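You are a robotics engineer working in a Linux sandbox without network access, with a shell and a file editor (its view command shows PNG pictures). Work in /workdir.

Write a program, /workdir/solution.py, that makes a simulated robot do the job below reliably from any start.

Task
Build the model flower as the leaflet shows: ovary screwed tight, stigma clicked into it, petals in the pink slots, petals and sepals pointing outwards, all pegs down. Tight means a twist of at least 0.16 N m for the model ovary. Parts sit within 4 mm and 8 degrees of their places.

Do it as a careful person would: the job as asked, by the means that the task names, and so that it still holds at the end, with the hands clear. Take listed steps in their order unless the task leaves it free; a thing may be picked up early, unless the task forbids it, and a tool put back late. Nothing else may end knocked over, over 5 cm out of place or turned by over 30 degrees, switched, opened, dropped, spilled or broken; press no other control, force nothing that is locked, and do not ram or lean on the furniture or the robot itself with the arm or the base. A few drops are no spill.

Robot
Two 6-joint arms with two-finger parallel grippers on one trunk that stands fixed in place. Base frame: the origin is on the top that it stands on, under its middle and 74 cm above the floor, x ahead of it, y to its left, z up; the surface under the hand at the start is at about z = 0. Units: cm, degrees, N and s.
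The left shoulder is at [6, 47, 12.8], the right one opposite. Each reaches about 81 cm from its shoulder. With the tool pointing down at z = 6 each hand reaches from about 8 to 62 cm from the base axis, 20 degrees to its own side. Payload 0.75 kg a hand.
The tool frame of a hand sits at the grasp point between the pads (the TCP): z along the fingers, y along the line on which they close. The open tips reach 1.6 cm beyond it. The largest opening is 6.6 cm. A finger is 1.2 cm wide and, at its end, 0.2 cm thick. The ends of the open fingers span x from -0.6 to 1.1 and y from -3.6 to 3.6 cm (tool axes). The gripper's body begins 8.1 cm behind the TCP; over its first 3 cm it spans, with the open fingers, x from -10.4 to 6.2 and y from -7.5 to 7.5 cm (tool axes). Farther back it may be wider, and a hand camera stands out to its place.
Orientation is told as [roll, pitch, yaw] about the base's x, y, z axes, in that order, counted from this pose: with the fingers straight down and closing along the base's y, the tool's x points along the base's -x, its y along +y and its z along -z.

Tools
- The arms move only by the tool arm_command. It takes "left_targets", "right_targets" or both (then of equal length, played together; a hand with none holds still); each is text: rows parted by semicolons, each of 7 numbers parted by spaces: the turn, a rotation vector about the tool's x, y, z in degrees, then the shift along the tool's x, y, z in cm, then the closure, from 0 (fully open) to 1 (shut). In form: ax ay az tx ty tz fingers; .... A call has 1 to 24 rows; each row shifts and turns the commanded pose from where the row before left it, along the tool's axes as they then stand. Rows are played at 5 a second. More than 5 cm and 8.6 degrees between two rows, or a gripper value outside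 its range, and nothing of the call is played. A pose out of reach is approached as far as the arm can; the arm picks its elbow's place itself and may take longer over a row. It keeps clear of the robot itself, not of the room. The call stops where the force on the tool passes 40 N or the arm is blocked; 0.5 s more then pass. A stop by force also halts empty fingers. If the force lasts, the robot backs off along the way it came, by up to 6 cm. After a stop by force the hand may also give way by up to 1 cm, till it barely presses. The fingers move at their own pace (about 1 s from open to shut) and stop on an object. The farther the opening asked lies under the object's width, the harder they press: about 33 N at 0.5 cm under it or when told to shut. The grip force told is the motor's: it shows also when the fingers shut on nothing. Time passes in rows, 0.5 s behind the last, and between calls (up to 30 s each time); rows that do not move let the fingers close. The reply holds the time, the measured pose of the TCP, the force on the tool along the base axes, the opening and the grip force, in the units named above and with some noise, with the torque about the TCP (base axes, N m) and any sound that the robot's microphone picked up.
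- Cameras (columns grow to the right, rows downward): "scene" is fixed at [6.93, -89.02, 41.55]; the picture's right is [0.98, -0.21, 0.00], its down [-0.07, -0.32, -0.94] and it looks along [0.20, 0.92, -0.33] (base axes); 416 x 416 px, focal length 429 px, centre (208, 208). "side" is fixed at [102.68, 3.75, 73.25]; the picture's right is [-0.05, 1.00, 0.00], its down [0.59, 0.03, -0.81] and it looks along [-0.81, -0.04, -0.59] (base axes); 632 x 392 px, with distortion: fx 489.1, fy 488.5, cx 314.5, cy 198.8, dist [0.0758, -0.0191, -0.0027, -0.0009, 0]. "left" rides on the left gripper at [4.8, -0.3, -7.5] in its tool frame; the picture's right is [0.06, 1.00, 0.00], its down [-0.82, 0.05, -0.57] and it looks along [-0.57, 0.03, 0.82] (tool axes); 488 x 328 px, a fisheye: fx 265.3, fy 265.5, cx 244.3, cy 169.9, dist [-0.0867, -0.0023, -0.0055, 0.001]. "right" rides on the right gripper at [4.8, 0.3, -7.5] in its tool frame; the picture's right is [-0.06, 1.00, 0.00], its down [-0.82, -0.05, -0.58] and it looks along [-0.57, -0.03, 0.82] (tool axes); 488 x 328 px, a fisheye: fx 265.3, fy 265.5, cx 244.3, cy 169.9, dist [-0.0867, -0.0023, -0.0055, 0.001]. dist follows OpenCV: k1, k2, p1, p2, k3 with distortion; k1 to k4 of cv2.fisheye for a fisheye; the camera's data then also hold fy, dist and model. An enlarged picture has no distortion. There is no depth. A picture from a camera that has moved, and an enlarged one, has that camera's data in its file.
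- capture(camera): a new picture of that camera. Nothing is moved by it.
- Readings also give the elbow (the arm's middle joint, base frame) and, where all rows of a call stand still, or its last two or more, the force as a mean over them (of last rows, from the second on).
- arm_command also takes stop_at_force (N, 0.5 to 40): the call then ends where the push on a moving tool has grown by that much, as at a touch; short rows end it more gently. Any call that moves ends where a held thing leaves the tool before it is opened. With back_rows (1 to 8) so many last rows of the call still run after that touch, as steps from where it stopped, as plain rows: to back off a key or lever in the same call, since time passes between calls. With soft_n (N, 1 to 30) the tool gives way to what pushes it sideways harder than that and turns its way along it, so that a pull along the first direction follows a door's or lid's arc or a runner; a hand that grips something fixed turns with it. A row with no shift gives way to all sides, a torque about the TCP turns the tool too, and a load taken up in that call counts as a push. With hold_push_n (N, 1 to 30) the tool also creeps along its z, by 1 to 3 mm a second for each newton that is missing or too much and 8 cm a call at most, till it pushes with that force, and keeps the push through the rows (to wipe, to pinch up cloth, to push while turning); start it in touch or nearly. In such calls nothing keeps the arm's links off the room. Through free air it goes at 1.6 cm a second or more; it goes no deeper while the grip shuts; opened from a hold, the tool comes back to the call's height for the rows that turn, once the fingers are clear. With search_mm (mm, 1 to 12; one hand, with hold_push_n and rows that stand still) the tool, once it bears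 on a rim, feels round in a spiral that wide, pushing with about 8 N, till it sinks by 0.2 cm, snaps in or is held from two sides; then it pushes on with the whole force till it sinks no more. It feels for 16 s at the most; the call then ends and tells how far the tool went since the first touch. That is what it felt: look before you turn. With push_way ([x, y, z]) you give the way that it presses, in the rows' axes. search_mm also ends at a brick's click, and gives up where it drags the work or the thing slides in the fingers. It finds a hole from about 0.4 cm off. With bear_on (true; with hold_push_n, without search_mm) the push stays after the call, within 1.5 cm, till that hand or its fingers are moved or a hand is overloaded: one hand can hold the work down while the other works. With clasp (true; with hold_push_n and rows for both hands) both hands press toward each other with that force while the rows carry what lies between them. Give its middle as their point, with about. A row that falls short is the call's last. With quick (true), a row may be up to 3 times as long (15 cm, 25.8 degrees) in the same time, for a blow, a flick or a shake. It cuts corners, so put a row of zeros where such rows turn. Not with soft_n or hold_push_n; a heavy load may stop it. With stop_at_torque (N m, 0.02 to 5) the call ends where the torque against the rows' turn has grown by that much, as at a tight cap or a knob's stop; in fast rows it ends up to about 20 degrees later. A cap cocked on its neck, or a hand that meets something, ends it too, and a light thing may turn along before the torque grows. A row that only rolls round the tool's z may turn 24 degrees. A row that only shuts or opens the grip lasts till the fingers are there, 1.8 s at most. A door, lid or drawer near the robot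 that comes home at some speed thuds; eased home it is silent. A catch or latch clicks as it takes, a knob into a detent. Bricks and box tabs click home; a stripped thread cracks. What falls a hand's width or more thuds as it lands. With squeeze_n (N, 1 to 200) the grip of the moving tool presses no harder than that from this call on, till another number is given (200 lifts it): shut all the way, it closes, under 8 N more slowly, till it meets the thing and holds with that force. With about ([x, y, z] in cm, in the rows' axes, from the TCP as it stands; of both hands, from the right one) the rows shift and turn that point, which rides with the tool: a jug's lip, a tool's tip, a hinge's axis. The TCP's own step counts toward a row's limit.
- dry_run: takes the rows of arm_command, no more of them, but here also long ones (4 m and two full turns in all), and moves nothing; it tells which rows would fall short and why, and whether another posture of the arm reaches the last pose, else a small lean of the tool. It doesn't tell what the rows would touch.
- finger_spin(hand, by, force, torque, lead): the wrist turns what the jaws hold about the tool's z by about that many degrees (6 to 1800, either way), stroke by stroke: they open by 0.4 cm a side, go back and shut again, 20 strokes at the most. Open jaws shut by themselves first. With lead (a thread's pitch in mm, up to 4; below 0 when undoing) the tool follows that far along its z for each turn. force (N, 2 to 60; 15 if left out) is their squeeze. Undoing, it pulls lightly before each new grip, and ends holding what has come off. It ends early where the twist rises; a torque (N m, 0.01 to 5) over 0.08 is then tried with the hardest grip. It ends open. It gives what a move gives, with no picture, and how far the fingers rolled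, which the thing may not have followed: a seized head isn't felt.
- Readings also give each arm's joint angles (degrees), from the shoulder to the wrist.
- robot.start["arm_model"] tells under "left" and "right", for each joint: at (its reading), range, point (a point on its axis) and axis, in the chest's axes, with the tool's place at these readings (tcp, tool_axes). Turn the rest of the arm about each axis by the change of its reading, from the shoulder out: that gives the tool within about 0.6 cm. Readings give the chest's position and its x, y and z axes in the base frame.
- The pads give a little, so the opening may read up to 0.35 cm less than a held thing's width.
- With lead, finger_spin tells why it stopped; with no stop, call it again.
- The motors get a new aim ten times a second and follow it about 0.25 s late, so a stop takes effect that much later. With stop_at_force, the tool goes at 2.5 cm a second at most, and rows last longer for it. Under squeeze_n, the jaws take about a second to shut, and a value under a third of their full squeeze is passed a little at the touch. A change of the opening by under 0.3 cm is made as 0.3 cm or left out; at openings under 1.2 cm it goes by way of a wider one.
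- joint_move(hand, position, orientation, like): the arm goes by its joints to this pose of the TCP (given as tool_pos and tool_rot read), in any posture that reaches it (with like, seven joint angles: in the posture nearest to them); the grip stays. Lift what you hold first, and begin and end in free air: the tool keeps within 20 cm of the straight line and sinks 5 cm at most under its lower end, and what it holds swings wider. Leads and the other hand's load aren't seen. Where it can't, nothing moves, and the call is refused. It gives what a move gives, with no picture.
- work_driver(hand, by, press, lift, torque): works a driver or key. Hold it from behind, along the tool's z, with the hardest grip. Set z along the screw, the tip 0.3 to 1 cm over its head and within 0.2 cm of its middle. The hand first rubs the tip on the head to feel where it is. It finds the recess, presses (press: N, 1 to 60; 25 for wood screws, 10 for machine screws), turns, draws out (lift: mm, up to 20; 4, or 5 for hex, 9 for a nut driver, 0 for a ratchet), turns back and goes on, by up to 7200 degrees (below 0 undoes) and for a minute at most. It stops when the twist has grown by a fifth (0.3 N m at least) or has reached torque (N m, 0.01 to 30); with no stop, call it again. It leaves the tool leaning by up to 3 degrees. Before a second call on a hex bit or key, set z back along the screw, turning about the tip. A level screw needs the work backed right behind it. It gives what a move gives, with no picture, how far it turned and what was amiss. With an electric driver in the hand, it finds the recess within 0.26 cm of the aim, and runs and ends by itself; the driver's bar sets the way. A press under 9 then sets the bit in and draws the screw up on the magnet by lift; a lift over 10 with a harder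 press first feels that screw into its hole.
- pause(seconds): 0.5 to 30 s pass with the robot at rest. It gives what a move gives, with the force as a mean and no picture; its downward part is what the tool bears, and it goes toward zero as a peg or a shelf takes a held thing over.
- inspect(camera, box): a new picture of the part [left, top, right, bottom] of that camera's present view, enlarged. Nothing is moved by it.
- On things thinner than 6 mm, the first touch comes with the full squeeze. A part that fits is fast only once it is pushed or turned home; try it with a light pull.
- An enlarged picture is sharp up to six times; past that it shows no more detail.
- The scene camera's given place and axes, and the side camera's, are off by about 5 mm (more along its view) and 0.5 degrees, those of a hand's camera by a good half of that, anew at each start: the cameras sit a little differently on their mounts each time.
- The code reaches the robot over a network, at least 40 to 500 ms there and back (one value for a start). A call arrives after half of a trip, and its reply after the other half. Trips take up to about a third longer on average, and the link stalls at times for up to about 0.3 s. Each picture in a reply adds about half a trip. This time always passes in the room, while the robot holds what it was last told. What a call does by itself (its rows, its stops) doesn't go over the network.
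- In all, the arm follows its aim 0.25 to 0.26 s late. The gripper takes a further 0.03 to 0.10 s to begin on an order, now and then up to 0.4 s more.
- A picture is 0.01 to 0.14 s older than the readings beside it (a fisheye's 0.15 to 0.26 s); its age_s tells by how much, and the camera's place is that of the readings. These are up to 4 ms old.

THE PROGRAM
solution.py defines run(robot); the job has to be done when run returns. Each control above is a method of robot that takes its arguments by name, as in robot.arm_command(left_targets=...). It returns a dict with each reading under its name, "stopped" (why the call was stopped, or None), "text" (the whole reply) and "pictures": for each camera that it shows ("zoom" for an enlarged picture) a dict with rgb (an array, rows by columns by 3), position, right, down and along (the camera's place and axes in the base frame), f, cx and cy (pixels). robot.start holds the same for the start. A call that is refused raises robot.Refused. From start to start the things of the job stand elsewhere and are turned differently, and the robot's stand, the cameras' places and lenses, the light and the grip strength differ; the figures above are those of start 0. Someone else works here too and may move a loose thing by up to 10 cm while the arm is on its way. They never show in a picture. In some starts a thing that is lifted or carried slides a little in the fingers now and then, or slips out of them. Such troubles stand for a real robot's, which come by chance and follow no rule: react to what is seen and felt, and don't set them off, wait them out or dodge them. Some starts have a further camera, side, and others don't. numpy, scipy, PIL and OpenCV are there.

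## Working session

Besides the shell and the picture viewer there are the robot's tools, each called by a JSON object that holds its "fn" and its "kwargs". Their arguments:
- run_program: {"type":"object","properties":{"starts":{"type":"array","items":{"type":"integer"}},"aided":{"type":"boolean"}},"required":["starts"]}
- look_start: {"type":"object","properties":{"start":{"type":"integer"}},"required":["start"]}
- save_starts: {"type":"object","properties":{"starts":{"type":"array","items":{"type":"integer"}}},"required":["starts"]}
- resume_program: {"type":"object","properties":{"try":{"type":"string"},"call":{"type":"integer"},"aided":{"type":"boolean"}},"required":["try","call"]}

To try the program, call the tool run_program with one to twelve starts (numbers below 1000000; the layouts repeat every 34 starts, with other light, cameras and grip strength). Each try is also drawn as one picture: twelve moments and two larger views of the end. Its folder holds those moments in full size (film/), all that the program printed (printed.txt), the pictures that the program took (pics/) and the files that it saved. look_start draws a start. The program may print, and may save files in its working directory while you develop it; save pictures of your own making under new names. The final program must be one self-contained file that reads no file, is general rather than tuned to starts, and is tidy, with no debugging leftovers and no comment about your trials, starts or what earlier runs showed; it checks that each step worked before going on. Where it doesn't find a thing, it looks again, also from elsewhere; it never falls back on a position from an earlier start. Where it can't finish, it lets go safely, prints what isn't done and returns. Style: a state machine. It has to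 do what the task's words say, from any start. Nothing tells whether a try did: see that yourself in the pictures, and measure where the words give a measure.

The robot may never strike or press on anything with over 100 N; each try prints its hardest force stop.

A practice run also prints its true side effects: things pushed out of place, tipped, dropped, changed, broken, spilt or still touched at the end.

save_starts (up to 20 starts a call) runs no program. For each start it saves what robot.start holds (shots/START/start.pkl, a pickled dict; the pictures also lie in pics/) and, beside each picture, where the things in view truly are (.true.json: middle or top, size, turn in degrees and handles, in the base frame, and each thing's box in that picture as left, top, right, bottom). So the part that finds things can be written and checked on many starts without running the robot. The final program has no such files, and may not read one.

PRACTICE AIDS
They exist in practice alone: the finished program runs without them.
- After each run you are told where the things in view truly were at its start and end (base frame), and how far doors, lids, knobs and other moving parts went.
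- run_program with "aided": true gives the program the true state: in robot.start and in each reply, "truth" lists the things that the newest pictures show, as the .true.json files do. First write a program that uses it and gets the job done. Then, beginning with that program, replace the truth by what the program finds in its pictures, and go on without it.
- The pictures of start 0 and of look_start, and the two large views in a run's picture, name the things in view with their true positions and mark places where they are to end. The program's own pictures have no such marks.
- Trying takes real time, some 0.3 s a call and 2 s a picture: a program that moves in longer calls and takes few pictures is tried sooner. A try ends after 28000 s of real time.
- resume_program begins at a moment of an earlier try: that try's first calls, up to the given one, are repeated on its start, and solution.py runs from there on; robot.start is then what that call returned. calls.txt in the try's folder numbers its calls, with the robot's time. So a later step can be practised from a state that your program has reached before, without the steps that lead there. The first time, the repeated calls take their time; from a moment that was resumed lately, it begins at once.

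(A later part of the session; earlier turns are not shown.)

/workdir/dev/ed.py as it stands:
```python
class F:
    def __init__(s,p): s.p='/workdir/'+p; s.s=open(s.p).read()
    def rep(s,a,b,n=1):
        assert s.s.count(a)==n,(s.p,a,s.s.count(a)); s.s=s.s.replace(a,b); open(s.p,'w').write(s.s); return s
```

```bash
cd /workdir; ls; wc -l src/*.py; cat dev/build.sh; cat dev/e7.py
```

```text
dev
log.txt
pics
runs
shots
solution.py
src
start0
view
   149 src/a_geom.py
    93 src/b_shapes.py
    55 src/c_parts.py
   399 src/d_vision.py
   263 src/e_arm.py
   273 src/f_scene.py
   254 src/g_plan.py
   638 src/h_job.py
  2124 total
#!/bin/bash
# build.sh            -> final program;  build.sh dev/x.py -> with hook and snippet
cd /workdir
if [ -n "$1" ]; then cat src/*.py dev/hook.py "$@" > solution.py; else cat src/*.py > solution.py; fi
python3 -c "import ast;ast.parse(open('solution.py').read())" && wc -l solution.py
def STOP(job,state): return _R.t>1500
```

```bash
cd /workdir; cat src/h_job.py
```

```text
# ---------------------------------------------------------------- the job

# Views of the flower: how far the hand leans out, swings aside and is spun.
DISC_VIEWS = [(0, 0, 0), (10, 22, -70), (35, -10, -135), (20, -22, -30), (5, -20, 70), (30, 20, 135)]
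# Views of one side of the table: the tool's x, y and z, and its heading.
TABLE_VIEWS = [(14, 22, 26, 0), (14, 22, 26, 40), (34, 40, 26, 80), (29, 46, 22, 120), (39, 10, 26, 180)]
# Where a foot is aimed after it has missed its seat so many times, along the hand's x and y.
NUDGES = [(0, 0), (0.1, 0), (-0.12, 0), (0, 0.12), (0, -0.12), (0.22, 0)]
HOVER = 0.6  # how high a foot hangs over its seat while it is aimed
TIGHT = 0.16  # N m


def viewpoint(arm, target, lean, swing, spin, distance=25):
    """Joint angles from which the hand's camera looks at a point, or None."""
    sight = apply(arm.mount, distance * unit([0, -0.3, 1]))
    for more in range(0, 40, 8):
        R = (rot_z(azimuth(target - arm.chain.shoulder)) @ rot([swing * arm.side, 0, 0]) @ rot_y(-lean - more)
             @ rot_z(spin * arm.side) @ FINGERS_DOWN)
        q = arm.solve(pose(R, target - R @ sight))
        if q is not None:
            return q
    return None


class Job:
    """A state machine: each state is a method that returns the next one, or None at the end."""

    def __init__(self, robot):
        self.robot = robot
        self.arms = [Arm(robot, hand) for hand in HANDS]
        self.scene = Scene(self.arms)
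        self.arm, self.parked = self.arms[1], set()
        self.plan = self.held = None
        self.calibrated = self.tight = self.clicked = self.inspected = False
        self.drags = [0.09]
        self.visits, self.abandoned = collections.Counter(), set()

    def run(self):
        state = self.calibrate
        while state is not None:
            state = self.step(state)

    def step(self, state):
        self.visits[state.__name__] += 1
        try:
            return state()
        except (Stopped, self.robot.Refused) as trouble:
            print("interrupted:", trouble)
            return self.recover if self.visits["recover"] < 30 else self.finish

    # Getting about

    def travel(self, goal, arm=None):
        arm = arm or self.arm
        if goal is None:
            raise Stopped("out of reach")
        arm.regain_aim()
        load = apply(self.held, self.plan.part.kind.coarse) if self.is_loaded(arm) else np.zeros((0, 3))
        self.parked.discard(arm)
        arm.follow(Room(self.scene).route(arm, goal, load), 7.0 if self.is_loaded(arm) else 9.0)

    def park(self, arm):
        if arm not in self.parked:
            self.travel(arm.chain.inverse(pose(FINGERS_DOWN, [24, arm.side * 44, 27])), arm)
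            self.parked.add(arm)

    def arms_in_turn(self):
        return sorted(self.arms, key=lambda arm: arm is not self.arm)

    def use(self, arm):
        """Makes this the working arm; the other one gets out of its way."""
        self.park(self.arms[1 - self.arms.index(arm)])
        self.arm = arm

    def is_loaded(self, arm):
        return self.held is not None and arm is self.plan.pick.arm

    def holding(self):
        width = self.plan.pick.grasp.width
        return max(0.15, width - 0.6) < self.arm.opening < width + 0.35

    def let_go(self, width, back=5.0):
        """Opens the fingers round something of this width and draws the hand back."""
        arm = self.arm
        arm.grip(max(arm.opening, width) + 2 * RELEASE)
        self.held = None
        away = within_reach(arm, arm.tool @ shift(-back * EZ))
        arm.follow([arm.backed(1.5), arm.backed(back) if away is None else away], 3.0)

    # Looking

    def held_shape(self):
        """The held part's shape; a soft part is as much thinner as the fingers' opening tells."""
        shape, share = self.plan.part.kind.shape, (self.arm.opening + 0.08) / self.plan.pick.grasp.width
        return shape.squashed(self.held[1, :3], share) if 0.5 < share < 0.93 else shape

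    def with_load(self, view):
        view.blockers = fingers_at(self.arm.tool, self.arm.opening)
        if self.is_loaded(self.arm):
            view.blockers.append((self.held_shape(), self.arm.tool @ self.held))
        return view

    def search_stand(self, view):
        """Fit of the disc wherever a view shows it, or None."""
        scene = self.scene
        yaws = range(0, 72, 6) if scene.stand is None else azimuth(scene.stand[:3, 0]) + np.arange(-36, 36, 6)
        looks = Looks([MARKS, DISC], ["green", "yellow", "pink"], [EZ], yaws, 0.5, True, scene.flower())
        space = grid(np.arange(10, 54, 1.0), np.arange(-22, 23, 1.0), [DISC_LEVEL])
        finds = Search(looks, [view], []).finds(space, looks.usual, 4)
        return next((fit for fit in finds if fit.trust(*MARKS.tints) > 0.6), None)

    def find_stand(self):
        """Looks for the stand from several places above the table, with an empty hand."""
        self.use(next(arm for arm in self.arms_in_turn() if not self.is_loaded(arm)))
        for x, y, spin in ((30, 0, 0), (30, -10, 60), (30, 10, -60), (38, 0, -120), (22, 0, 0)):
            q = viewpoint(self.arm, np.array([x, y, self.scene.top()]), 5, 0, spin, 28)
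            if q is not None:
                self.travel(q)
                fit = self.search_stand(self.arm.look())
                if fit:
                    self.scene.stand = fit.pose
                    return True
        return False

    def sight_stand(self, view, reach):
        """Corrects the stand's pose by a view; tells whether that shows it."""
        scene = self.scene
        doubt = reach, reach, 0.2, 0.5, 0.5, 3 * reach
        fit = Fit([MARKS, DISC], scene.stand, [view], reach, doubt, riders=scene.flower())
        if fit.trust(*MARKS.tints) < 0.45:
            fit = self.search_stand(view)
        if fit:
            scene.stand = fit.pose
        return fit is not None

    def view_flower(self, pad=2.5):
        points = apply(self.scene.stand, DISC.vertices)
        if self.is_loaded(self.arm):
            points = np.vstack([points, apply(self.arm.tool @ self.held, self.plan.part.kind.coarse)])
        return self.with_load(self.arm.zoom(points, pad))

    def watch_flower(self):
        """A view of the flower: from here, or else from where the stand is found."""
        for _ in range(3):
            view = self.view_flower()
            if self.sight_stand(view, 0.7):
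                return view
            self.find_stand()
        raise Stopped("the stand is not to be seen")

    def sight_part(self, part):
        """The pose of a loose part from a close view, or None if it is not about where it was."""
        kind, others = part.kind, self.scene.things(part)
        view = self.arm.zoom(apply(part.pose, kind.coarse), 1.5)
        fit = Fit([kind.shape], part.pose, [view], 0.7, (0.4, 0.4, 0.4, 6, 6, 6), others)
        if fit.quality < 0.8:
            other = self.scene.search(kind, [view], part).fit_at(apply(part.pose, kind.looks.anchor), kind.looks.usual)
            other = Fit([kind.shape], other.pose, [view], 0.7, others=others)
            fit = other if other.merit > fit.merit + 0.1 else fit
        return fit.pose if fit.quality > 0.65 else None

    def sight_held(self, view, reach):
        """Corrects the pose of the held part, which may have slid; tells whether the view shows it down to its foot."""
        tool, shape, held = self.arm.tool, self.held_shape(), self.held
        flower = [(fitted, self.scene.stand @ T) for fitted, T in self.scene.flower()]
        view.blockers = fingers_at(tool, self.arm.opening)

        def fit_from(guess, reach):
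            fit = Fit([shape], tool @ guess, [view], reach, np.array([0.5, 0.15, 0.5, 3, 10, 3]) * reach, flower,
                      pivot=inv(guess) @ shift(PAD), lenience=0.25)
            return fit, fit.trust(shape.tints[0])

        best, trust = fit_from(held, reach)
        for x, z, angle in itertools.product((0, 0.6, -0.6), (0, 0.6), (0, 14, -14, 32, -32)):
            if trust > 0.75 or best.quality > 0.9:
                break
            fit, other = fit_from(shift(PAD) @ twist([x, 0, z, 0, angle, 0]) @ shift(-PAD) @ held, 0.5)
            if other > max(trust, 0.6) + 0.12:
                best, trust = fit, other
        if trust > 0.6:
            self.held = inv(tool) @ best.pose
        self.with_load(view)
        return trust > 0.6

    def sight_fitted(self, part, views):
        """Whether the views show a fitted part in its seat; None if they hardly show that place."""
        place = self.scene.stand @ part.pose
        fit = Fit([part.kind.shape], place, views, 0.5, (0.3, 0.3, 0.5, 6, 6, 6), self.scene.things(part), play=0.03)
        return None if fit.seen < 0.15 else bool(fit.quality > 0.55 and part.kind.sits(fit.pose, place))

    def take_stock(self, views, side):
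        """Brings the scene up to date with the views of one side of the table."""
        scene = self.scene
        if scene.leaflet is None:
            scene.leaflet = find_leaflet(views)
        space = grid(np.arange(10, 52, 1.0), side * np.arange(12, 52, 1.0), [BOARD_LEVEL])
        others = [(shape, T) for shape, T in scene.things() if shape is not BOARD]
        for fit in itertools.islice(Search(BOARD_LOOKS, views, others).finds(space, BOARD_LOOKS.usual), 1):
            scene.boards = [board for board in scene.boards if side * board[1, 3] < 0]
            scene.boards.append(pose(rot_z(azimuth(fit.pose[:3, 0])), [*fit.pose[:2, 3], BOARD_LEVEL]))
        for part in [part for part in scene.loose if side * part.centre[1] > 0]:
            fit = Fit([part.kind.shape], part.pose, views, 0.5, others=scene.things(part), play=0.25)
            if fit.seen > 0.25 and fit.quality < 0.45:
                scene.loose.remove(part)
        for kind in KINDS.values():
            levels = [0.8, 1.8, 2.8, 3.8] + ([kind.looks.anchor[2] + BOARD_LEVEL] if kind.is_round else [])
            self.search_for(kind, views, grid(np.arange(-8, 56, 0.6), side * np.arange(-9, 64, 0.6), levels))

    def search_for(self, kind, views, space):
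        scene = self.scene
        if scene.missing(kind):
            finds = scene.search(kind, views).finds(space, kind.looks.usual)
            for fit in itertools.islice(finds, scene.missing(kind)):
                scene.adopt(kind, fit.pose)

    # States: getting to know the scene

    def calibrate(self):
        """Finds the stand and learns from views of it where the hands and their cameras truly are."""
        scene, sightings, misfit = self.scene, [], 0
        scene.stand = None
        for arm in self.arms:
            arm.offsets, arm.mount = np.zeros(6), MOUNTS[arm.hand]
        for arm in self.arms[::-1]:
            self.use(arm)
            if scene.stand is None and not self.find_stand():
                break
            for way in DISC_VIEWS:
                q = viewpoint(arm, scene.stand[:3, 3], *way)
                if q is not None:
                    self.travel(q)
                    view = self.view_flower()
                    fit = self.search_stand(view)
                    if fit:
                        fit = Fit([MARKS, DISC], fit.pose, [view], 0.1, (3, 3, 3, 30, 30, 30))
                        sightings.append((arm, arm.read, inv(view.place) @ fit.pose))
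                        scene.stand, misfit = calibrate(self.arms, sightings)
            if sum(sighting[0] is arm for sighting in sightings) < 4 or misfit > 2.5:
                break
        else:
            self.calibrated = True
            return self.survey
        return self.calibrate if self.visits["calibrate"] < 5 else self.finish

    def survey(self):
        """Looks over the table for the boards, the leaflet and the parts whose places aren't known."""
        scene, rounds = self.scene, self.visits["survey"] - 1
        wanted = [kind for kind in KINDS.values() if kind not in self.abandoned]
        for arm in self.arms_in_turn():
            if any(scene.missing(kind) for kind in wanted):
                self.use(arm)
                views = []
                for x, y, z, yaw in TABLE_VIEWS:
                    yaw += (0, 25, -20, 45, 12, -35)[rounds % 6]
                    q = within_reach(arm, pose(rot_z(-arm.side * yaw) @ rot_y(15) @ FINGERS_DOWN, [x, arm.side * y, z]))
                    if q is not None:
                        self.travel(q)
                        if arm.opening < 6:
                            arm.grip(6.6)
                        views.append(arm.look())
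                self.take_stock(views, arm.side)
        return self.inspect if rounds and any(scene.missing(kind) for kind in wanted) else self.choose

    def inspect(self):
        """Looks at the flower from several sides. Parts that don't sit right count as loose again."""
        scene, views = self.scene, []
        self.use(min(self.arms, key=lambda arm: np.linalg.norm(scene.stand[:3, 3] - arm.chain.shoulder)))
        for way in DISC_VIEWS[:3] + DISC_VIEWS[4:]:
            q = viewpoint(self.arm, scene.stand[:3, 3] + 2 * EZ, *way, 28)
            if q is not None:
                self.travel(q)
                if self.arm.opening < 6:
                    self.arm.grip(6.6)
                views.append((self.watch_flower(), scene.stand))
        for view, stand in views:
            view.place = scene.stand @ inv(stand) @ view.place
        views = [view for view, _ in views]
        scene.fitted = [part for part in scene.fitted if self.sight_fitted(part, views) is not False]
        around = np.arange(-14, 14.1, 0.6)
        for kind in KINDS.values():
            self.search_for(kind, views, scene.stand[:3, 3] + grid(around, around, np.arange(0.6, 9, 1.1)))
        self.inspected = True
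        return self.choose

    def choose(self):
        """Plans the next move of the first step of the leaflet that isn't done."""
        scene = self.scene
        for kind in KINDS.values():
            if kind in self.abandoned:
                continue
            if scene.free_seats(kind):
                self.plan = Planner(scene, kind).choose() if any(part.kind is kind for part in scene.loose) else None
                if self.plan is not None and self.plan.part.moves < 8:
                    return self.fetch
                self.visits[kind] += 1
                if self.visits[kind] < 5:
                    scene.loose = [part for part in scene.loose if part.kind is not kind]
                    return self.survey
                self.abandoned |= {kind, KINDS["stigma"]} if kind.name == "ovary" else {kind}
            elif kind.name == "ovary" and not self.tight and self.visits["screw"] < 40:
                return self.screw
            elif kind.name == "stigma" and not self.clicked and self.visits["press"] < 4:
                return self.press
        return self.finish if self.inspected or self.visits["inspect"] > 12 else self.inspect

    # States: moving a part

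    def fetch(self):
        """Looks at the chosen part from close by, and takes it."""
< truncated lines 312-317 >
...      self.travel(arm.solve(pick.tool @ STANDOFF))
        seen = self.sight_part(part)
        if seen is None:
            scene.loose.remove(part)
            self.visits["vanished"] += 1
            return self.survey if self.visits["vanished"] < 12 else self.choose
        part.pose = scene.settled(kind, seen)
        moves = moves_at(kind, part.pose, [Move(0, arm, grasp)], True)
        moves = [move for move in moves if (np.array(gap(move.tool, pick.tool)) < (1.5, 14)).all()]
        move = plan_reach(Room(scene, part), sorted(moves, key=lambda move: gap(move.tool, pick.tool)[1])[:1])
        if move.cost > pick.cost + 5:
            return self.choose
        tool = pick.tool = shift(seen[:3, 3] - part.pose[:3, 3]) @ move.tool
        part.failures.append(pick)  # until the part is in hand
        arm.grip(grasp.width + 2 * SLACK)
        arm.line(tool @ shift([0, 0, -2.0]))
        arm.trim(tool @ shift([0, 0, -2.0]), PAD, (0.25, 0.5, 2.5), 2)
        arm.line(tool, 1.5)
        arm.trim(tool, PAD, (0.16, 0.16, 2.0), 3)
        error = untwist(shift(-PAD) @ inv(arm.tool) @ tool @ shift(PAD)) * [1, 0, 1, 0, 1, 0]
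        arm.grip(0, squeeze_n=kind.squeeze)
        if not self.holding():
            self.let_go(grasp.width)
            return self.choose
        part.failures.pop()
        self.held = shift(PAD) @ twist(error) @ shift(-PAD) @ inv(grasp.tool)
        self.inspected = False
        scene.loose.remove(part)
        arm.line(shift(3 * EZ) @ arm.tool, 1.5)
        return self.carry

    def carry(self):
        """Makes sure of the held part and decides where it goes."""
        arm, plan, kind = self.arm, self.plan, self.plan.part.kind
        if not self.holding():
            return self.lost
        self.sight_held(arm.zoom(apply(arm.tool @ self.held, kind.coarse), 1.0), 0.5)
        return self.lay_down if plan.seat is None else self.insert

    def lost(self):
        """The part has left the hand, or hangs in it by the wrong end and is set free where it came from."""
        print("lost a", self.plan.part.kind.name)
        self.arm.grip(0)
        if self.arm.opening > 0.15:
            self.travel(within_reach(self.arm, shift(2.5 * EZ) @ self.plan.pick.tool))
            self.let_go(self.plan.pick.grasp.width)
        self.held = None
        return self.survey

    def resting_tool(self):
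        """The tool's pose for laying the held part down: at the planned spot, at another, or where it came from."""
        scene, pick, part = self.scene, self.plan.pick, self.plan.part
        hold = Move(0, self.arm, Grasp(inv(self.held), pick.grasp.width))

        def spots():
            yield self.plan.spot
            planner = Planner(scene, part.kind)
            yield planner.relay(part, [hold], planner.prospects()).spot
            yield pick.tool @ inv(pick.grasp.tool)

        self.plan.approaches += 1
        for spot in spots() if self.plan.approaches < 3 else []:
            move = Move() if spot is None else plan_reach(Room(scene), moves_at(part.kind, spot, [hold]))
            if move.cost < NEVER:
                return move.tool
        return shift(0.8 * EZ) @ pick.tool

    def lay_down(self):
        """Lays the held part on the table."""
        scene, arm, part = self.scene, self.arm, self.plan.part
        kind, tool = part.kind, self.resting_tool()
        self.travel(within_reach(arm, shift(3 * EZ) @ tool))
        if not self.holding():
            return self.lost
        arm.line(shift(0.3 * EZ) @ tool, 1.5)
        arm.trim(shift(-0.1 * EZ) @ tool, apply(self.held, kind.shape.centre), (0.6, 0.15, 3.0), 2)
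        part.pose = scene.settled(kind, arm.tool @ self.held)
        self.let_go(self.plan.pick.grasp.width)
        scene.loose.append(part)
        return self.choose

    def seat_move(self):
        """The move that fits the held part: into the planned seat if that is about as good as any, else the best."""
        room, kind = Room(self.scene), self.plan.part.kind
        grasp = Grasp(inv(self.held), self.plan.pick.grasp.width)
        options = [(plan_seat(room, kind, seat, self.arm, grasp), seat) for seat in self.scene.free_seats(kind)]
        move, self.plan.seat = min(options, key=lambda option: option[0].cost - 8 * (option[1] is self.plan.seat))
        return move

    def above(self, q):
        """Joint angles that lift the held part from where it is at q to above the flower."""
        lowest = apply(self.arm.chain.forward(q) @ self.held, self.plan.part.kind.coarse)[:, 2].min()
        return self.arm.lifted(q, self.scene.top() + 1.8 - lowest)

    def has_shifted(self, stand, held):
        """Whether the stand or the held part is too far from this pose for the planned move."""
        return ((np.array(gap(stand, self.scene.stand)) > (1.2, 8)).any()
                or (self.plan.part.kind.apart(held, self.held) > (0.6, 7)).any())

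    def insert(self):
        """Takes the held part over the flower, and checks where that stands and how the part is held."""
        scene, plan, arm = self.scene, self.plan, self.plan.pick.arm
        self.use(arm)
        move, stand, held = self.seat_move(), scene.stand, self.held
        plan.approaches += 1
        if move.cost >= NEVER or plan.misses >= len(NUDGES) or plan.approaches > 12:
            return self.give_back
        hover, held_seen, stand_seen = self.above(arm.solve(move.tool)), False, False
        for swing in (0, 7, -7):
            self.travel(hover + swing * WAIST)
            if not self.holding():
                return self.lost
            view = self.view_flower()
            held_seen |= self.sight_held(view, 0.25)
            stand_seen |= self.sight_stand(view, 0.7)
            if held_seen and stand_seen:
                break
        if not (held_seen and (stand_seen or self.find_stand())):
            return self.give_back
        if self.has_shifted(stand, held):
            return self.insert
        if not stand_seen:
            self.use(arm)
            self.travel(hover)
        plan.place = scene.stand @ inv(stand) @ move.tool @ held
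        return self.align

    def give_back(self):
        """The part can't be fitted as it is held, so it is laid down to be taken anew."""
        self.use(self.plan.pick.arm)
        self.plan.part.failures.append(self.plan.pick)
        self.plan.seat, self.plan.spot, self.plan.approaches = None, None, 0
        return self.lay_down

    def entry(self):
        """Joint angles with the held part's foot just above its seat.

        From there the shoulder alone takes the part straight down, without jerks from other joints.
        Near full stretch the part leans a little within the play of its seat, so that the elbow stays bent.
        """
        arm, kind = self.arm, self.plan.part.kind
        place = self.scene.stand @ self.plan.seat
        if kind.is_round:
            place = frame(place[:3, 2], self.plan.place[:3, 0], place[:3, 3])
        tool, (ahead, aside) = place @ inv(self.held), NUDGES[self.plan.misses]
        nudge = ahead * np.cross(EZ, tool[:3, 1]) + aside * tool[:3, 1]
        foot = apply(place, kind.foot)
        axis = np.cross(unit((foot - arm.chain.shoulder) * [1, 1, 0]), EZ)
        for lean in np.arange(0, 3.1, 0.25):
            middle = arm.chain.inverse(pose(rot(lean * axis), foot + nudge + 0.7 * kind.depth * EZ) @ shift(-foot) @ tool)
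            if arm.bend(middle) > 35:
                break
        if arm.bend(middle) < 22:
            raise Stopped("out of reach")
        return arm.lifted(middle, 0.3 * kind.depth + HOVER)

    def align(self):
        """Brings the part's foot right over its seat by what the hand's camera sees."""
        scene, arm, kind = self.scene, self.arm, self.plan.part.kind
        stand, held, entry = scene.stand, self.held, self.entry()
        arm.follow([self.above(entry), arm.lifted(entry, 0.4)], 3.0)
        for _ in range(4):
            if not self.holding():
                return self.lost
            points = np.vstack([apply(scene.stand, MARKS.vertices), apply(arm.tool @ self.held, kind.coarse)])
            view = arm.zoom(points, 1.2)
            self.sight_held(view, 0.25)
            self.sight_stand(view, 0.3)
            if self.has_shifted(stand, held):
                return self.withdraw
            goal, foot = arm.chain.forward(self.entry()), apply(self.held, kind.foot)
            away = np.linalg.norm(arm.miss(arm.joints, goal, foot)[:2])
            if arm.trim(goal, foot, (0.08, 0.3, 1.8)) and away < 0.5:
                break
        return self.seat

    def withdraw(self):
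        """Lifts the held part clear of the flower, for a new approach."""
        self.arm.follow([self.above(self.arm.joints)], 2.0, False)
        return self.insert

    def seat(self):
        """Lowers the part and bears on it lightly. It is in its seat if it stops at the seat's depth."""
        scene, arm, part, kind = self.scene, self.arm, self.plan.part, self.plan.part.kind

        def height():
            return apply(inv(scene.stand) @ arm.tool @ self.held, kind.foot)[2] - apply(self.plan.seat, kind.foot)[2]

        arm.heard = ""
        arm.lower(height() + 0.45)
        if height() < kind.depth - 0.3:
            arm.push(3)
            arm.relax()
        print(kind.name, "seated", round(height(), 2))
        if not -0.45 < height() < 0.7:
            self.plan.misses += 1
            return self.withdraw
        part.pose = self.plan.seat
        scene.fitted.append(part)
        self.tight &= kind.name != "ovary"
        self.clicked &= kind.name != "stigma"
        self.let_go(self.plan.pick.grasp.width)
        return self.verify

    def verify(self):
        """Looks whether the part that was just let go sits right; in doubt, the whole flower is looked over."""
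        return self.choose if self.sight_fitted(self.plan.part, [self.watch_flower()]) else self.inspect

    # States: making the ovary and the stigma fast

    def regrip(self, part, height, opening, squeeze, share=0.0):
        """Takes a new grip, from above, on a part in the middle of the flower.

        The grip is taken at a share of the way round the part. Gives the rest of that way, or None without a grip;
        it runs a little lower, so that the hand follows a thread and doesn't lift the stand.
        """
        self.arm.grip(max(opening, self.arm.opening))
        if self.sight_fitted(part, [self.watch_flower()]) is False:
            return None
        arm, path = plan_stroke(self.arms_in_turn(), self.scene.stand[:3, 3] + height * EZ)
        path = path[int(share * len(path)):]
        tool = arm.chain.forward(path[0])
        self.use(arm)
        arm.set_opening(opening)
        if gap(arm.tool, tool)[0] > 1.5:
            self.travel(within_reach(arm, shift(5 * EZ) @ tool))
            arm.line(tool, 2.0)
        else:
            self.travel(path[0])
        arm.trim(tool, PAD[2] * EZ, (0.1, 0.25, 1.5), 4)
        arm.grip(0, squeeze_n=squeeze)
        return [arm.lifted(q, -0.35) for q in path[1:]] if arm.opening > 0.5 else None

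    def screw(self):
        """Turns the ovary by one stroke, in a grip so light that it slips before the stand would turn."""
        path = self.regrip(self.scene.fitted_one("ovary"), 1.55, 5.8, 12)
        if path is None or self.visits["screw"] >= 40:
            self.let_go(3.6)
            return self.inspect
        try:
            self.arm.follow(path, 9.0 if len(path) > 100 else 5.0, False, 0, stop_at_torque=0.1)
        except Stopped:
            return self.tighten
        if self.arm.torque > np.median(self.drags) + 0.12:
            return self.tighten
        self.drags.append(self.arm.torque)
        return self.screw

    def tighten(self):
        """Turns the ovary in small steps and a firm grip until the twist, friction aside, is well over the one asked."""
        twists = []
        for q in (self.regrip(self.scene.fitted_one("ovary"), 1.55, 5.8, 22) or [])[:12]:
            self.arm.follow([q], 3.0, False, 0)
            twists.append(self.arm.torque - np.median(self.drags))
            print("twist", round(twists[-1], 2), np.round(self.drags, 2))
            if twists[-1] > 2 * TIGHT or sum(twist > 1.25 * TIGHT for twist in twists) == 4:
                self.tight = True
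                self.let_go(3.6)
                return self.choose
        return self.screw

    def press(self):
        """Pushes the stigma down, with the fingertips over its collar, until it clicks or bears a light pull."""
        stigma = self.scene.fitted_one("stigma")
        self.clicked = "snap" in self.arm.heard or "click" in self.arm.heard
        if self.clicked:
            return self.choose
        if self.regrip(stigma, 6.2, 3.2, 200, 0.5) is None:
            self.let_go(1.8)
            return self.inspect
        arm = self.arm
        for _ in range(16):
            arm.push(2)
            self.clicked = "snap" in arm.heard or "click" in arm.heard
            print("push", arm.reply[arm.hand + "_wrist_force"], (arm.tool[:3, 3] - self.scene.stand[:3, 3]).round(2), arm.opening)
            if self.clicked or arm.reply[arm.hand + "_wrist_force"][2] > 36:
                break
        arm.relax()
        if not self.clicked:
            level = arm.tool[2, 3]
            arm.lower(-0.7)
            self.clicked = arm.tool[2, 3] < level + 0.3
            arm.lower(0.7)
        self.let_go(2.0, 6.5)
        return self.choose

    # States: trouble and the end

    def recover(self):
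        """Gets the hand free after an interrupted move."""
        arm = min(self.arms_in_turn(), key=lambda arm: arm.sure)
        if not self.is_loaded(arm):
            arm.grip(arm.opening + 1.2)
        if arm.read[2] > 20:
            start = arm.joints if self.is_loaded(arm) else arm.backed(1.5)
            arm.follow([start, arm.lifted(start, 4)], 2.0, free=False)
        arm.regain_aim()
        if not self.calibrated:
            return self.calibrate
        if self.held is None:
            return self.choose
        self.use(self.plan.pick.arm)
        self.plan.misses += 1
        return self.carry

    def finish(self):
        """Lets go of whatever is still held, moves the hands clear and tells what isn't done."""
        chores = [self.lay_down] if self.held is not None else []
        for chore in chores + [lambda arm=arm: self.park(arm) for arm in self.arms_in_turn()]:
            try:
                chore()
            except (Stopped, self.robot.Refused) as trouble:
                print("interrupted:", trouble)
        undone = [f"{len(self.scene.free_seats(kind))} {kind.name} not fitted"
                  for kind in KINDS.values() if self.scene.free_seats(kind)]
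        undone += ["ovary not tight"] * (not self.tight) + ["stigma not clicked in"] * (not self.clicked)
        print("not done: " + ", ".join(undone) if undone else "the flower is built")
        return None


def run(robot):
    Job(robot).run()
```

```bash
cd /workdir; sed -n 308,320p src/h_job.py; cat src/g_plan.py
```

```text
    # States: moving a part

    def fetch(self):
        """Looks at the chosen part from close by, and takes it."""
        scene, part, pick = self.scene, self.plan.part, self.plan.pick
        arm, grasp, kind = pick.arm, pick.grasp, part.kind
        part.moves += 1
        self.use(arm)
        arm.set_opening(grasp.wide)
        self.travel(arm.solve(pick.tool @ STANDOFF))
        seen = self.sight_part(part)
        if seen is None:
            scene.loose.remove(part)


# ---------------------------------------------------------------- planning

NEVER, TOPPLE, RELAY = 1e3, 15.0, 4.0  # costs
STANDOFF = shift([0, 0, -5.0])
# Rolls of the hand round a part that lies loose, and their costs; the part rolls into line as the fingers shut.
ROLLS = [(shift(PAD) @ turn([angle, 0, 0]) @ shift(-PAD), (angle != 0) + (angle / 10) ** 2)
         for angle in (0, 8, -8, 16, -16, 24, -24)]
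HAND_CORNERS = np.array([box_rings(x0, x1, -y, y, z0, z1) for x0, x1, y, z0, z1 in HAND_BOXES]).reshape(-1, 3)


class Move:
    """A pose of a hand's tool, the grasp that goes with it, and what it costs."""

    def __init__(self, cost=NEVER, arm=None, grasp=None, tool=None):
        self.cost, self.arm, self.grasp, self.tool = cost, arm, grasp, tool

    def plus(self, cost):
        return Move(self.cost + cost, self.arm, self.grasp, self.tool)


def by_cost(option):
    return option.cost


def strain(arm, T):
    """Cost of holding the tool at a pose, by its slant and by the arm's posture."""
    if T[2, 2] > -0.42 or abs(T[2, 1]) > 0.8 or (HAND_CORNERS @ T[2, :3]).min() + T[2, 3] < 0.9:
        return NEVER
    q = arm.solve(T)
    if q is None:
        return NEVER
    excess = np.array([angle_between(T[:3, 2], -EZ), 46 - arm.bend(q), q[2] - 148, abs(q[3]) - 50, 32 - q[4],
                       abs(q[5]) - 150])
    return ((np.maximum(excess, 0) / (55, 11, 10, 50, 14, 30)) ** 2).sum()


def tightness(room, least=0.1):
    """Cost of working with this much room."""
    return NEVER if room < least else 3 * (max(0, 0.7 - room) / 0.6) ** 2 + 6 * (room < 0.1)


def moves_at(kind, T, holds, slanted=False):
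    """The moves that take these holds on a part at this pose, the easiest first and obstacles aside.

    With slanted, a part that lies may also be taken from a little to its side.
    """
    spins = kind.spins if slanted or abs(T[2, 2]) > 0.9 else kind.spins[::12]
    rolls = ROLLS if slanted and T[2, 2] < 0.97 and not kind.is_round else ROLLS[:1]
    moves = [Move(hold.cost + cost, hold.arm, hold.grasp, T @ spin @ hold.grasp.tool @ roll)
             for hold in holds for spin in spins for roll, cost in rolls]
    moves = [move.plus(strain(move.arm, move.tool) + slanted * 2 * move.tool[2, 1] ** 2) for move in moves]
    return sorted((move for move in moves if move.cost < NEVER), key=by_cost)


def cheapest(moves, hindrance):
    """The best of some sorted moves; their hindrance is slow to reckon and is left out where it can't matter."""
    best = Move()
    for move in moves[:30]:
        if move.cost >= best.cost - 0.1:
            break
        best = min(best, move.plus(hindrance(move)), key=by_cost)
    return best


def plan_reach(room, moves):
    """The best of some moves that take a part from the table or lay it there."""
    def hindrance(move):
        tool, grasp = move.tool, move.grasp
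        if move.arm.solve(tool @ STANDOFF) is None or move.arm.solve(shift(3 * EZ) @ tool) is None:
            return NEVER
        stages = (tool, grasp.width + 2 * SLACK), (shift(1.5 * EZ) @ tool, grasp.width), (tool @ STANDOFF, grasp.wide)
        hand = np.vstack([apply(T, FINE_HAND.at(opening)) for T, opening in stages])
        from_base = np.linalg.norm((hand - move.arm.chain.shoulder)[:, :2], axis=1)
        intrusion = np.minimum(12.4 - from_base, 10.3 - hand[:, 2]).max()  # the arm keeps well clear of its own base
        return tightness(room.for_hand(*stages), -0.3) + 10 * max(0, intrusion)

    return cheapest(moves, hindrance)


def blindness(kind, move, stand):
    """Cost of aiming with little of the disc in view, past the fingers and the part that they hold."""
    grasp, mount = move.grasp, move.arm.mount
    body = np.vstack([apply(inv(grasp.tool), kind.cloud), FINE_HAND.at(grasp.width)])
    marks = apply(inv(shift(2 * EZ) @ move.tool @ mount) @ stand, MARKS.vertices[::3])
    clear = cKDTree(unit(apply(inv(mount), body)), balanced_tree=False).query(unit(marks))[0] > 0.06
    share = np.mean(clear & (np.abs(marks[:, :2]).max(1) < 0.7 * marks[:, 2]))
    return NEVER if share < 0.04 else max(0, 0.15 / share - 0.7)


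def plan_seat(room, kind, seat, arm, grasp):
    """The best move that puts a part into a seat with this hand and grasp."""
    place, camera = room.scene.stand @ seat, grasp.tool @ arm.mount
    sight = apply(inv(camera), kind.foot)
    if angle_between(grasp.tool[:3, 2], -EZ) > 62 or abs(sight[1]) > 0.62 * sight[2]:
        return Move()
    end_on = max(0, 16 - angle_between(camera[:3, 3] - kind.foot, EZ)) / 6

    def hindrance(move):
        way = [arm.chain.forward(arm.lifted(arm.solve(move.tool), rise)) for rise in (0, 1.4, 2.8)]
        ray = np.linspace(place[:3, 3], apply(way[-1], arm.mount[:3, 3]), 24)[2:]
        stages = (move.tool, grasp.width + RELEASE), *((tool, grasp.width) for tool in way)
        return (1.5 * (room.parts(ray).min() < 0.45) + blindness(kind, move, room.scene.stand)
                + tightness(room.for_hand(*stages)))

    return cheapest(moves_at(kind, place, [Move(end_on ** 2, arm, grasp)]), hindrance)


def plan_stroke(arms, centre):
    """An arm and its joint angles, 3 degrees apart, along a long clockwise turn round a point, with the least lean."""
    for lean, arm in itertools.product((0, 10, 16, 22, 28, 34), arms):
        runs = [[]]
        for yaw in range(720, 0, -3):
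            q = arm.solve(pose(rot_z(yaw) @ rot_y(-lean) @ FINGERS_DOWN, centre) @ shift(-PAD[2] * EZ))
            if q is None or runs[-1] and np.abs(q - runs[-1][-1]).max() > 20:
                runs.append([])
            if q is not None:
                runs[-1].append(q)
        path = max(runs, key=len)[1:-1]
        if len(path) > 28:
            return arm, path
    raise Stopped("out of reach")


def lying(kind, R, place=(0, 0, 0)):
    """The pose of a part that lies on the table at this place, turned in this way."""
    cloud = kind.cloud @ R.T
    return kind.tidy(pose(R, place - cloud.mean(0) * [1, 1, 0] - cloud[:, 2].min() * EZ))


def on_bare_table(kind, T, grasp):
    """Cost of a grasp on a part that lies at this pose with nothing near it."""
    costs = [NEVER]
    for tool in (T @ spin @ grasp.tool for spin in kind.spins[::12]):
        if tool[2, 2] < -0.55 and abs(tool[2, 1]) < 0.5:
            heights = apply(tool, FINE_HAND.at(grasp.width + 2 * SLACK))[:, 2] + GRAZE
            costs.append((angle_between(tool[:3, 2], -EZ) / 55) ** 2 + tightness((heights - FINE_HAND.pads).min()))
    return min(costs)


def free_places(room, radius):
    """Free places on the table, well apart from each other; roomy ones and those between the arms come first."""
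    places = grid(np.arange(8, 47, 2.0), np.arange(-32, 33, 2.0), [0.0]).reshape(-1, 3)
    ring = np.array([r * heading(angle) + 3 * EZ for r in (radius / 2, radius) for angle in range(0, 360, 30)])
    places = places[room.around((places[:, None] + ring).reshape(-1, 3), 3).reshape(len(places), -1).min(1) > 2.4]
    chosen = []
    for place in places[np.argsort(0.3 * np.abs(places[:, 1]) - room.around(places + 11 * EZ, 9))]:
        if all(np.linalg.norm(place - other) > 6.5 for other in chosen):
            chosen.append(place)
    return chosen[:10]


class Plan:
    """Which part to take by which move, and where to: into a seat, or to a spot on the table."""

    def __init__(self, cost=NEVER, part=None, pick=None, seat=None, spot=None):
        self.cost, self.part, self.pick, self.seat, self.spot = cost, part, pick, seat, spot
        self.place = None  # the part's pose in its seat, with the turn that suits the hand
        self.approaches = self.misses = 0


class Planner:
    """Chooses the next thing to do with the loose parts of one kind."""

    def __init__(self, scene, kind):
        self.scene, self.kind, self.room = scene, kind, Room(scene)
        self.seats, self.known = scene.free_seats(kind), {}
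        self.holds = [Move(grasp.cost, arm, grasp) for arm in scene.arms for grasp in kind.grasps]

    def seat_costs(self, hold):
        key = hold.arm, hold.grasp
            self.known[key] = [plan_seat(self.room, self.kind, seat, *key).cost for seat in self.seats]

    def picks(self, part):
        """The ways to take a part, the best first."""
        room = Room(self.scene, part)
        lifts = np.vstack([apply(shift(rise * EZ) @ part.pose, self.kind.coarse) for rise in (1, 2, 3.5)])
        burden = 3 * (room.parts(lifts).min() < 0.25)
        found = [plan_reach(room, moves_at(self.kind, part.pose, [hold.plus(burden + part.bad_luck(hold))], True))
                 for hold in self.holds]
        return sorted((move for move in found if move.cost < NEVER), key=by_cost)

    def choose(self):
        """Pairs the parts with the seats. Hard seats and parts on or near the stand come first, as the flower grows."""
        picks = {part: self.picks(part) for part in self.scene.loose if part.kind is self.kind}
        picks = {part: options for part, options in picks.items() if options and part.centre[2] > DISC_LEVEL} or picks
        plans = [[min((Plan(pick.cost + self.seat_costs(pick)[k], part, pick, seat) for pick in options),
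                      key=by_cost, default=Plan()) for k, seat in enumerate(self.seats)]
                 for part, options in picks.items()]
        costs = np.array([[plan.cost for plan in row] for row in plans])
        pairs = [plans[i][k] for i, k in zip(*linear_sum_assignment(np.minimum(costs, 9 + costs / NEVER)))]
        easy = [plan for plan in pairs if plan.cost < 7]
        if easy:
            return max(easy, key=lambda plan: plan.cost - 1.3 * plan.pick.cost
                       + max(0, 24 - np.linalg.norm((plan.part.centre - self.scene.stand[:3, 3])[:2])))
        prospects = self.prospects()
        best = min(pairs + [self.relay(part, options[:16], prospects) for part, options in picks.items()], key=by_cost)
        if best.cost > TOPPLE:
            best = min(best, *(self.topple(part, options[:8]) for part, options in picks.items()), key=by_cost)
        return best if best.cost < NEVER else None

    def prospects(self):
        """For each rest of a part, the holds that can take it from there, at the cost of all that then remains."""
        kind, holds = self.kind, self.holds
        rests = [lying(kind, R) for R in Looks.turns(kind.rests[:5], [0])]
        ease = np.array([[on_bare_table(kind, T, hold.grasp) for hold in holds] for T in rests])
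        remaining = seating = np.array([min(self.seat_costs(hold)) for hold in holds])
        for _ in range(3):
            from_rest = (ease + remaining + [hold.cost for hold in holds]).min(1, keepdims=True)
            remaining = np.minimum(seating, RELAY + (ease + from_rest).min(0))
        return [sorted((hold.plus(later) for hold, now, later in zip(holds, row, remaining) if now + later < NEVER),
                       key=by_cost)[:14] for row in ease]

    def relay(self, part, picks, prospects):
        """The best way to lay a part down so that it is nearer to being fitted."""
        kind, room = self.kind, Room(self.scene, part)
        places, options = free_places(room, kind.shape.radius), []
        for up, onward in zip(kind.rests, prospects):
            rest, onward = lying(kind, Looks.turns([up], [0])[0]), [hold.plus(part.bad_luck(hold)) for hold in onward]
            holds = [pick for pick in picks if on_bare_table(kind, rest, pick.grasp) < NEVER]
            for R in Looks.turns([up], [0] if kind.is_round and abs(up[2]) > 0.9 else range(0, 360, 30)):
                for spot in (lying(kind, R, place) for place in places):
                    lay = moves_at(kind, spot, holds[:6])
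                    take = moves_at(kind, spot, onward) if lay else []
                    if take:
                        options.append((lay[0].cost + take[0].cost, spot, lay, take))
        best = Plan()
        for least, spot, lay, take in sorted(options, key=lambda option: option[0])[:60]:
            if RELAY + least >= best.cost - 0.3:
                break
            move = plan_reach(room, lay)
            if move.cost < NEVER:
                pick = next(pick for pick in picks if (pick.arm, pick.grasp) == (move.arm, move.grasp))
                cost = RELAY + move.cost + plan_reach(room, take).cost
                best = min(best, Plan(cost, part, pick, spot=spot), key=by_cost)
        return best

    def topple(self, part, picks):
        """The best way to stand a part on the table so tilted that it falls toward its handiest rest when let go."""
        kind, room = self.kind, Room(self.scene, part)
        places, rests = free_places(room, kind.shape.radius + 2)[:4], Looks.turns(kind.rests[:1], range(0, 360, 45))
        options = []
        for pick, lean, rest in itertools.product(picks, (62, 54, 44, 34), rests):
            fingers = rest @ pick.grasp.tool[:3, 2]
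            tilt = max(0, angle_between(fingers, -EZ) - lean)
            for place in places:
                spot = lying(kind, rot(tilt * unit(np.cross(fingers, -EZ))) @ rest, place + 0.3 * EZ)
                options += [(move.plus(TOPPLE + tilt / 10), pick, spot) for move in moves_at(kind, spot, [pick])[:1]]
        options = sorted(options, key=lambda option: option[0].cost)[:60]
        return min((Plan(plan_reach(room, [move]).cost, part, pick, spot=spot) for move, pick, spot in options),
                   key=by_cost, default=Plan())
```

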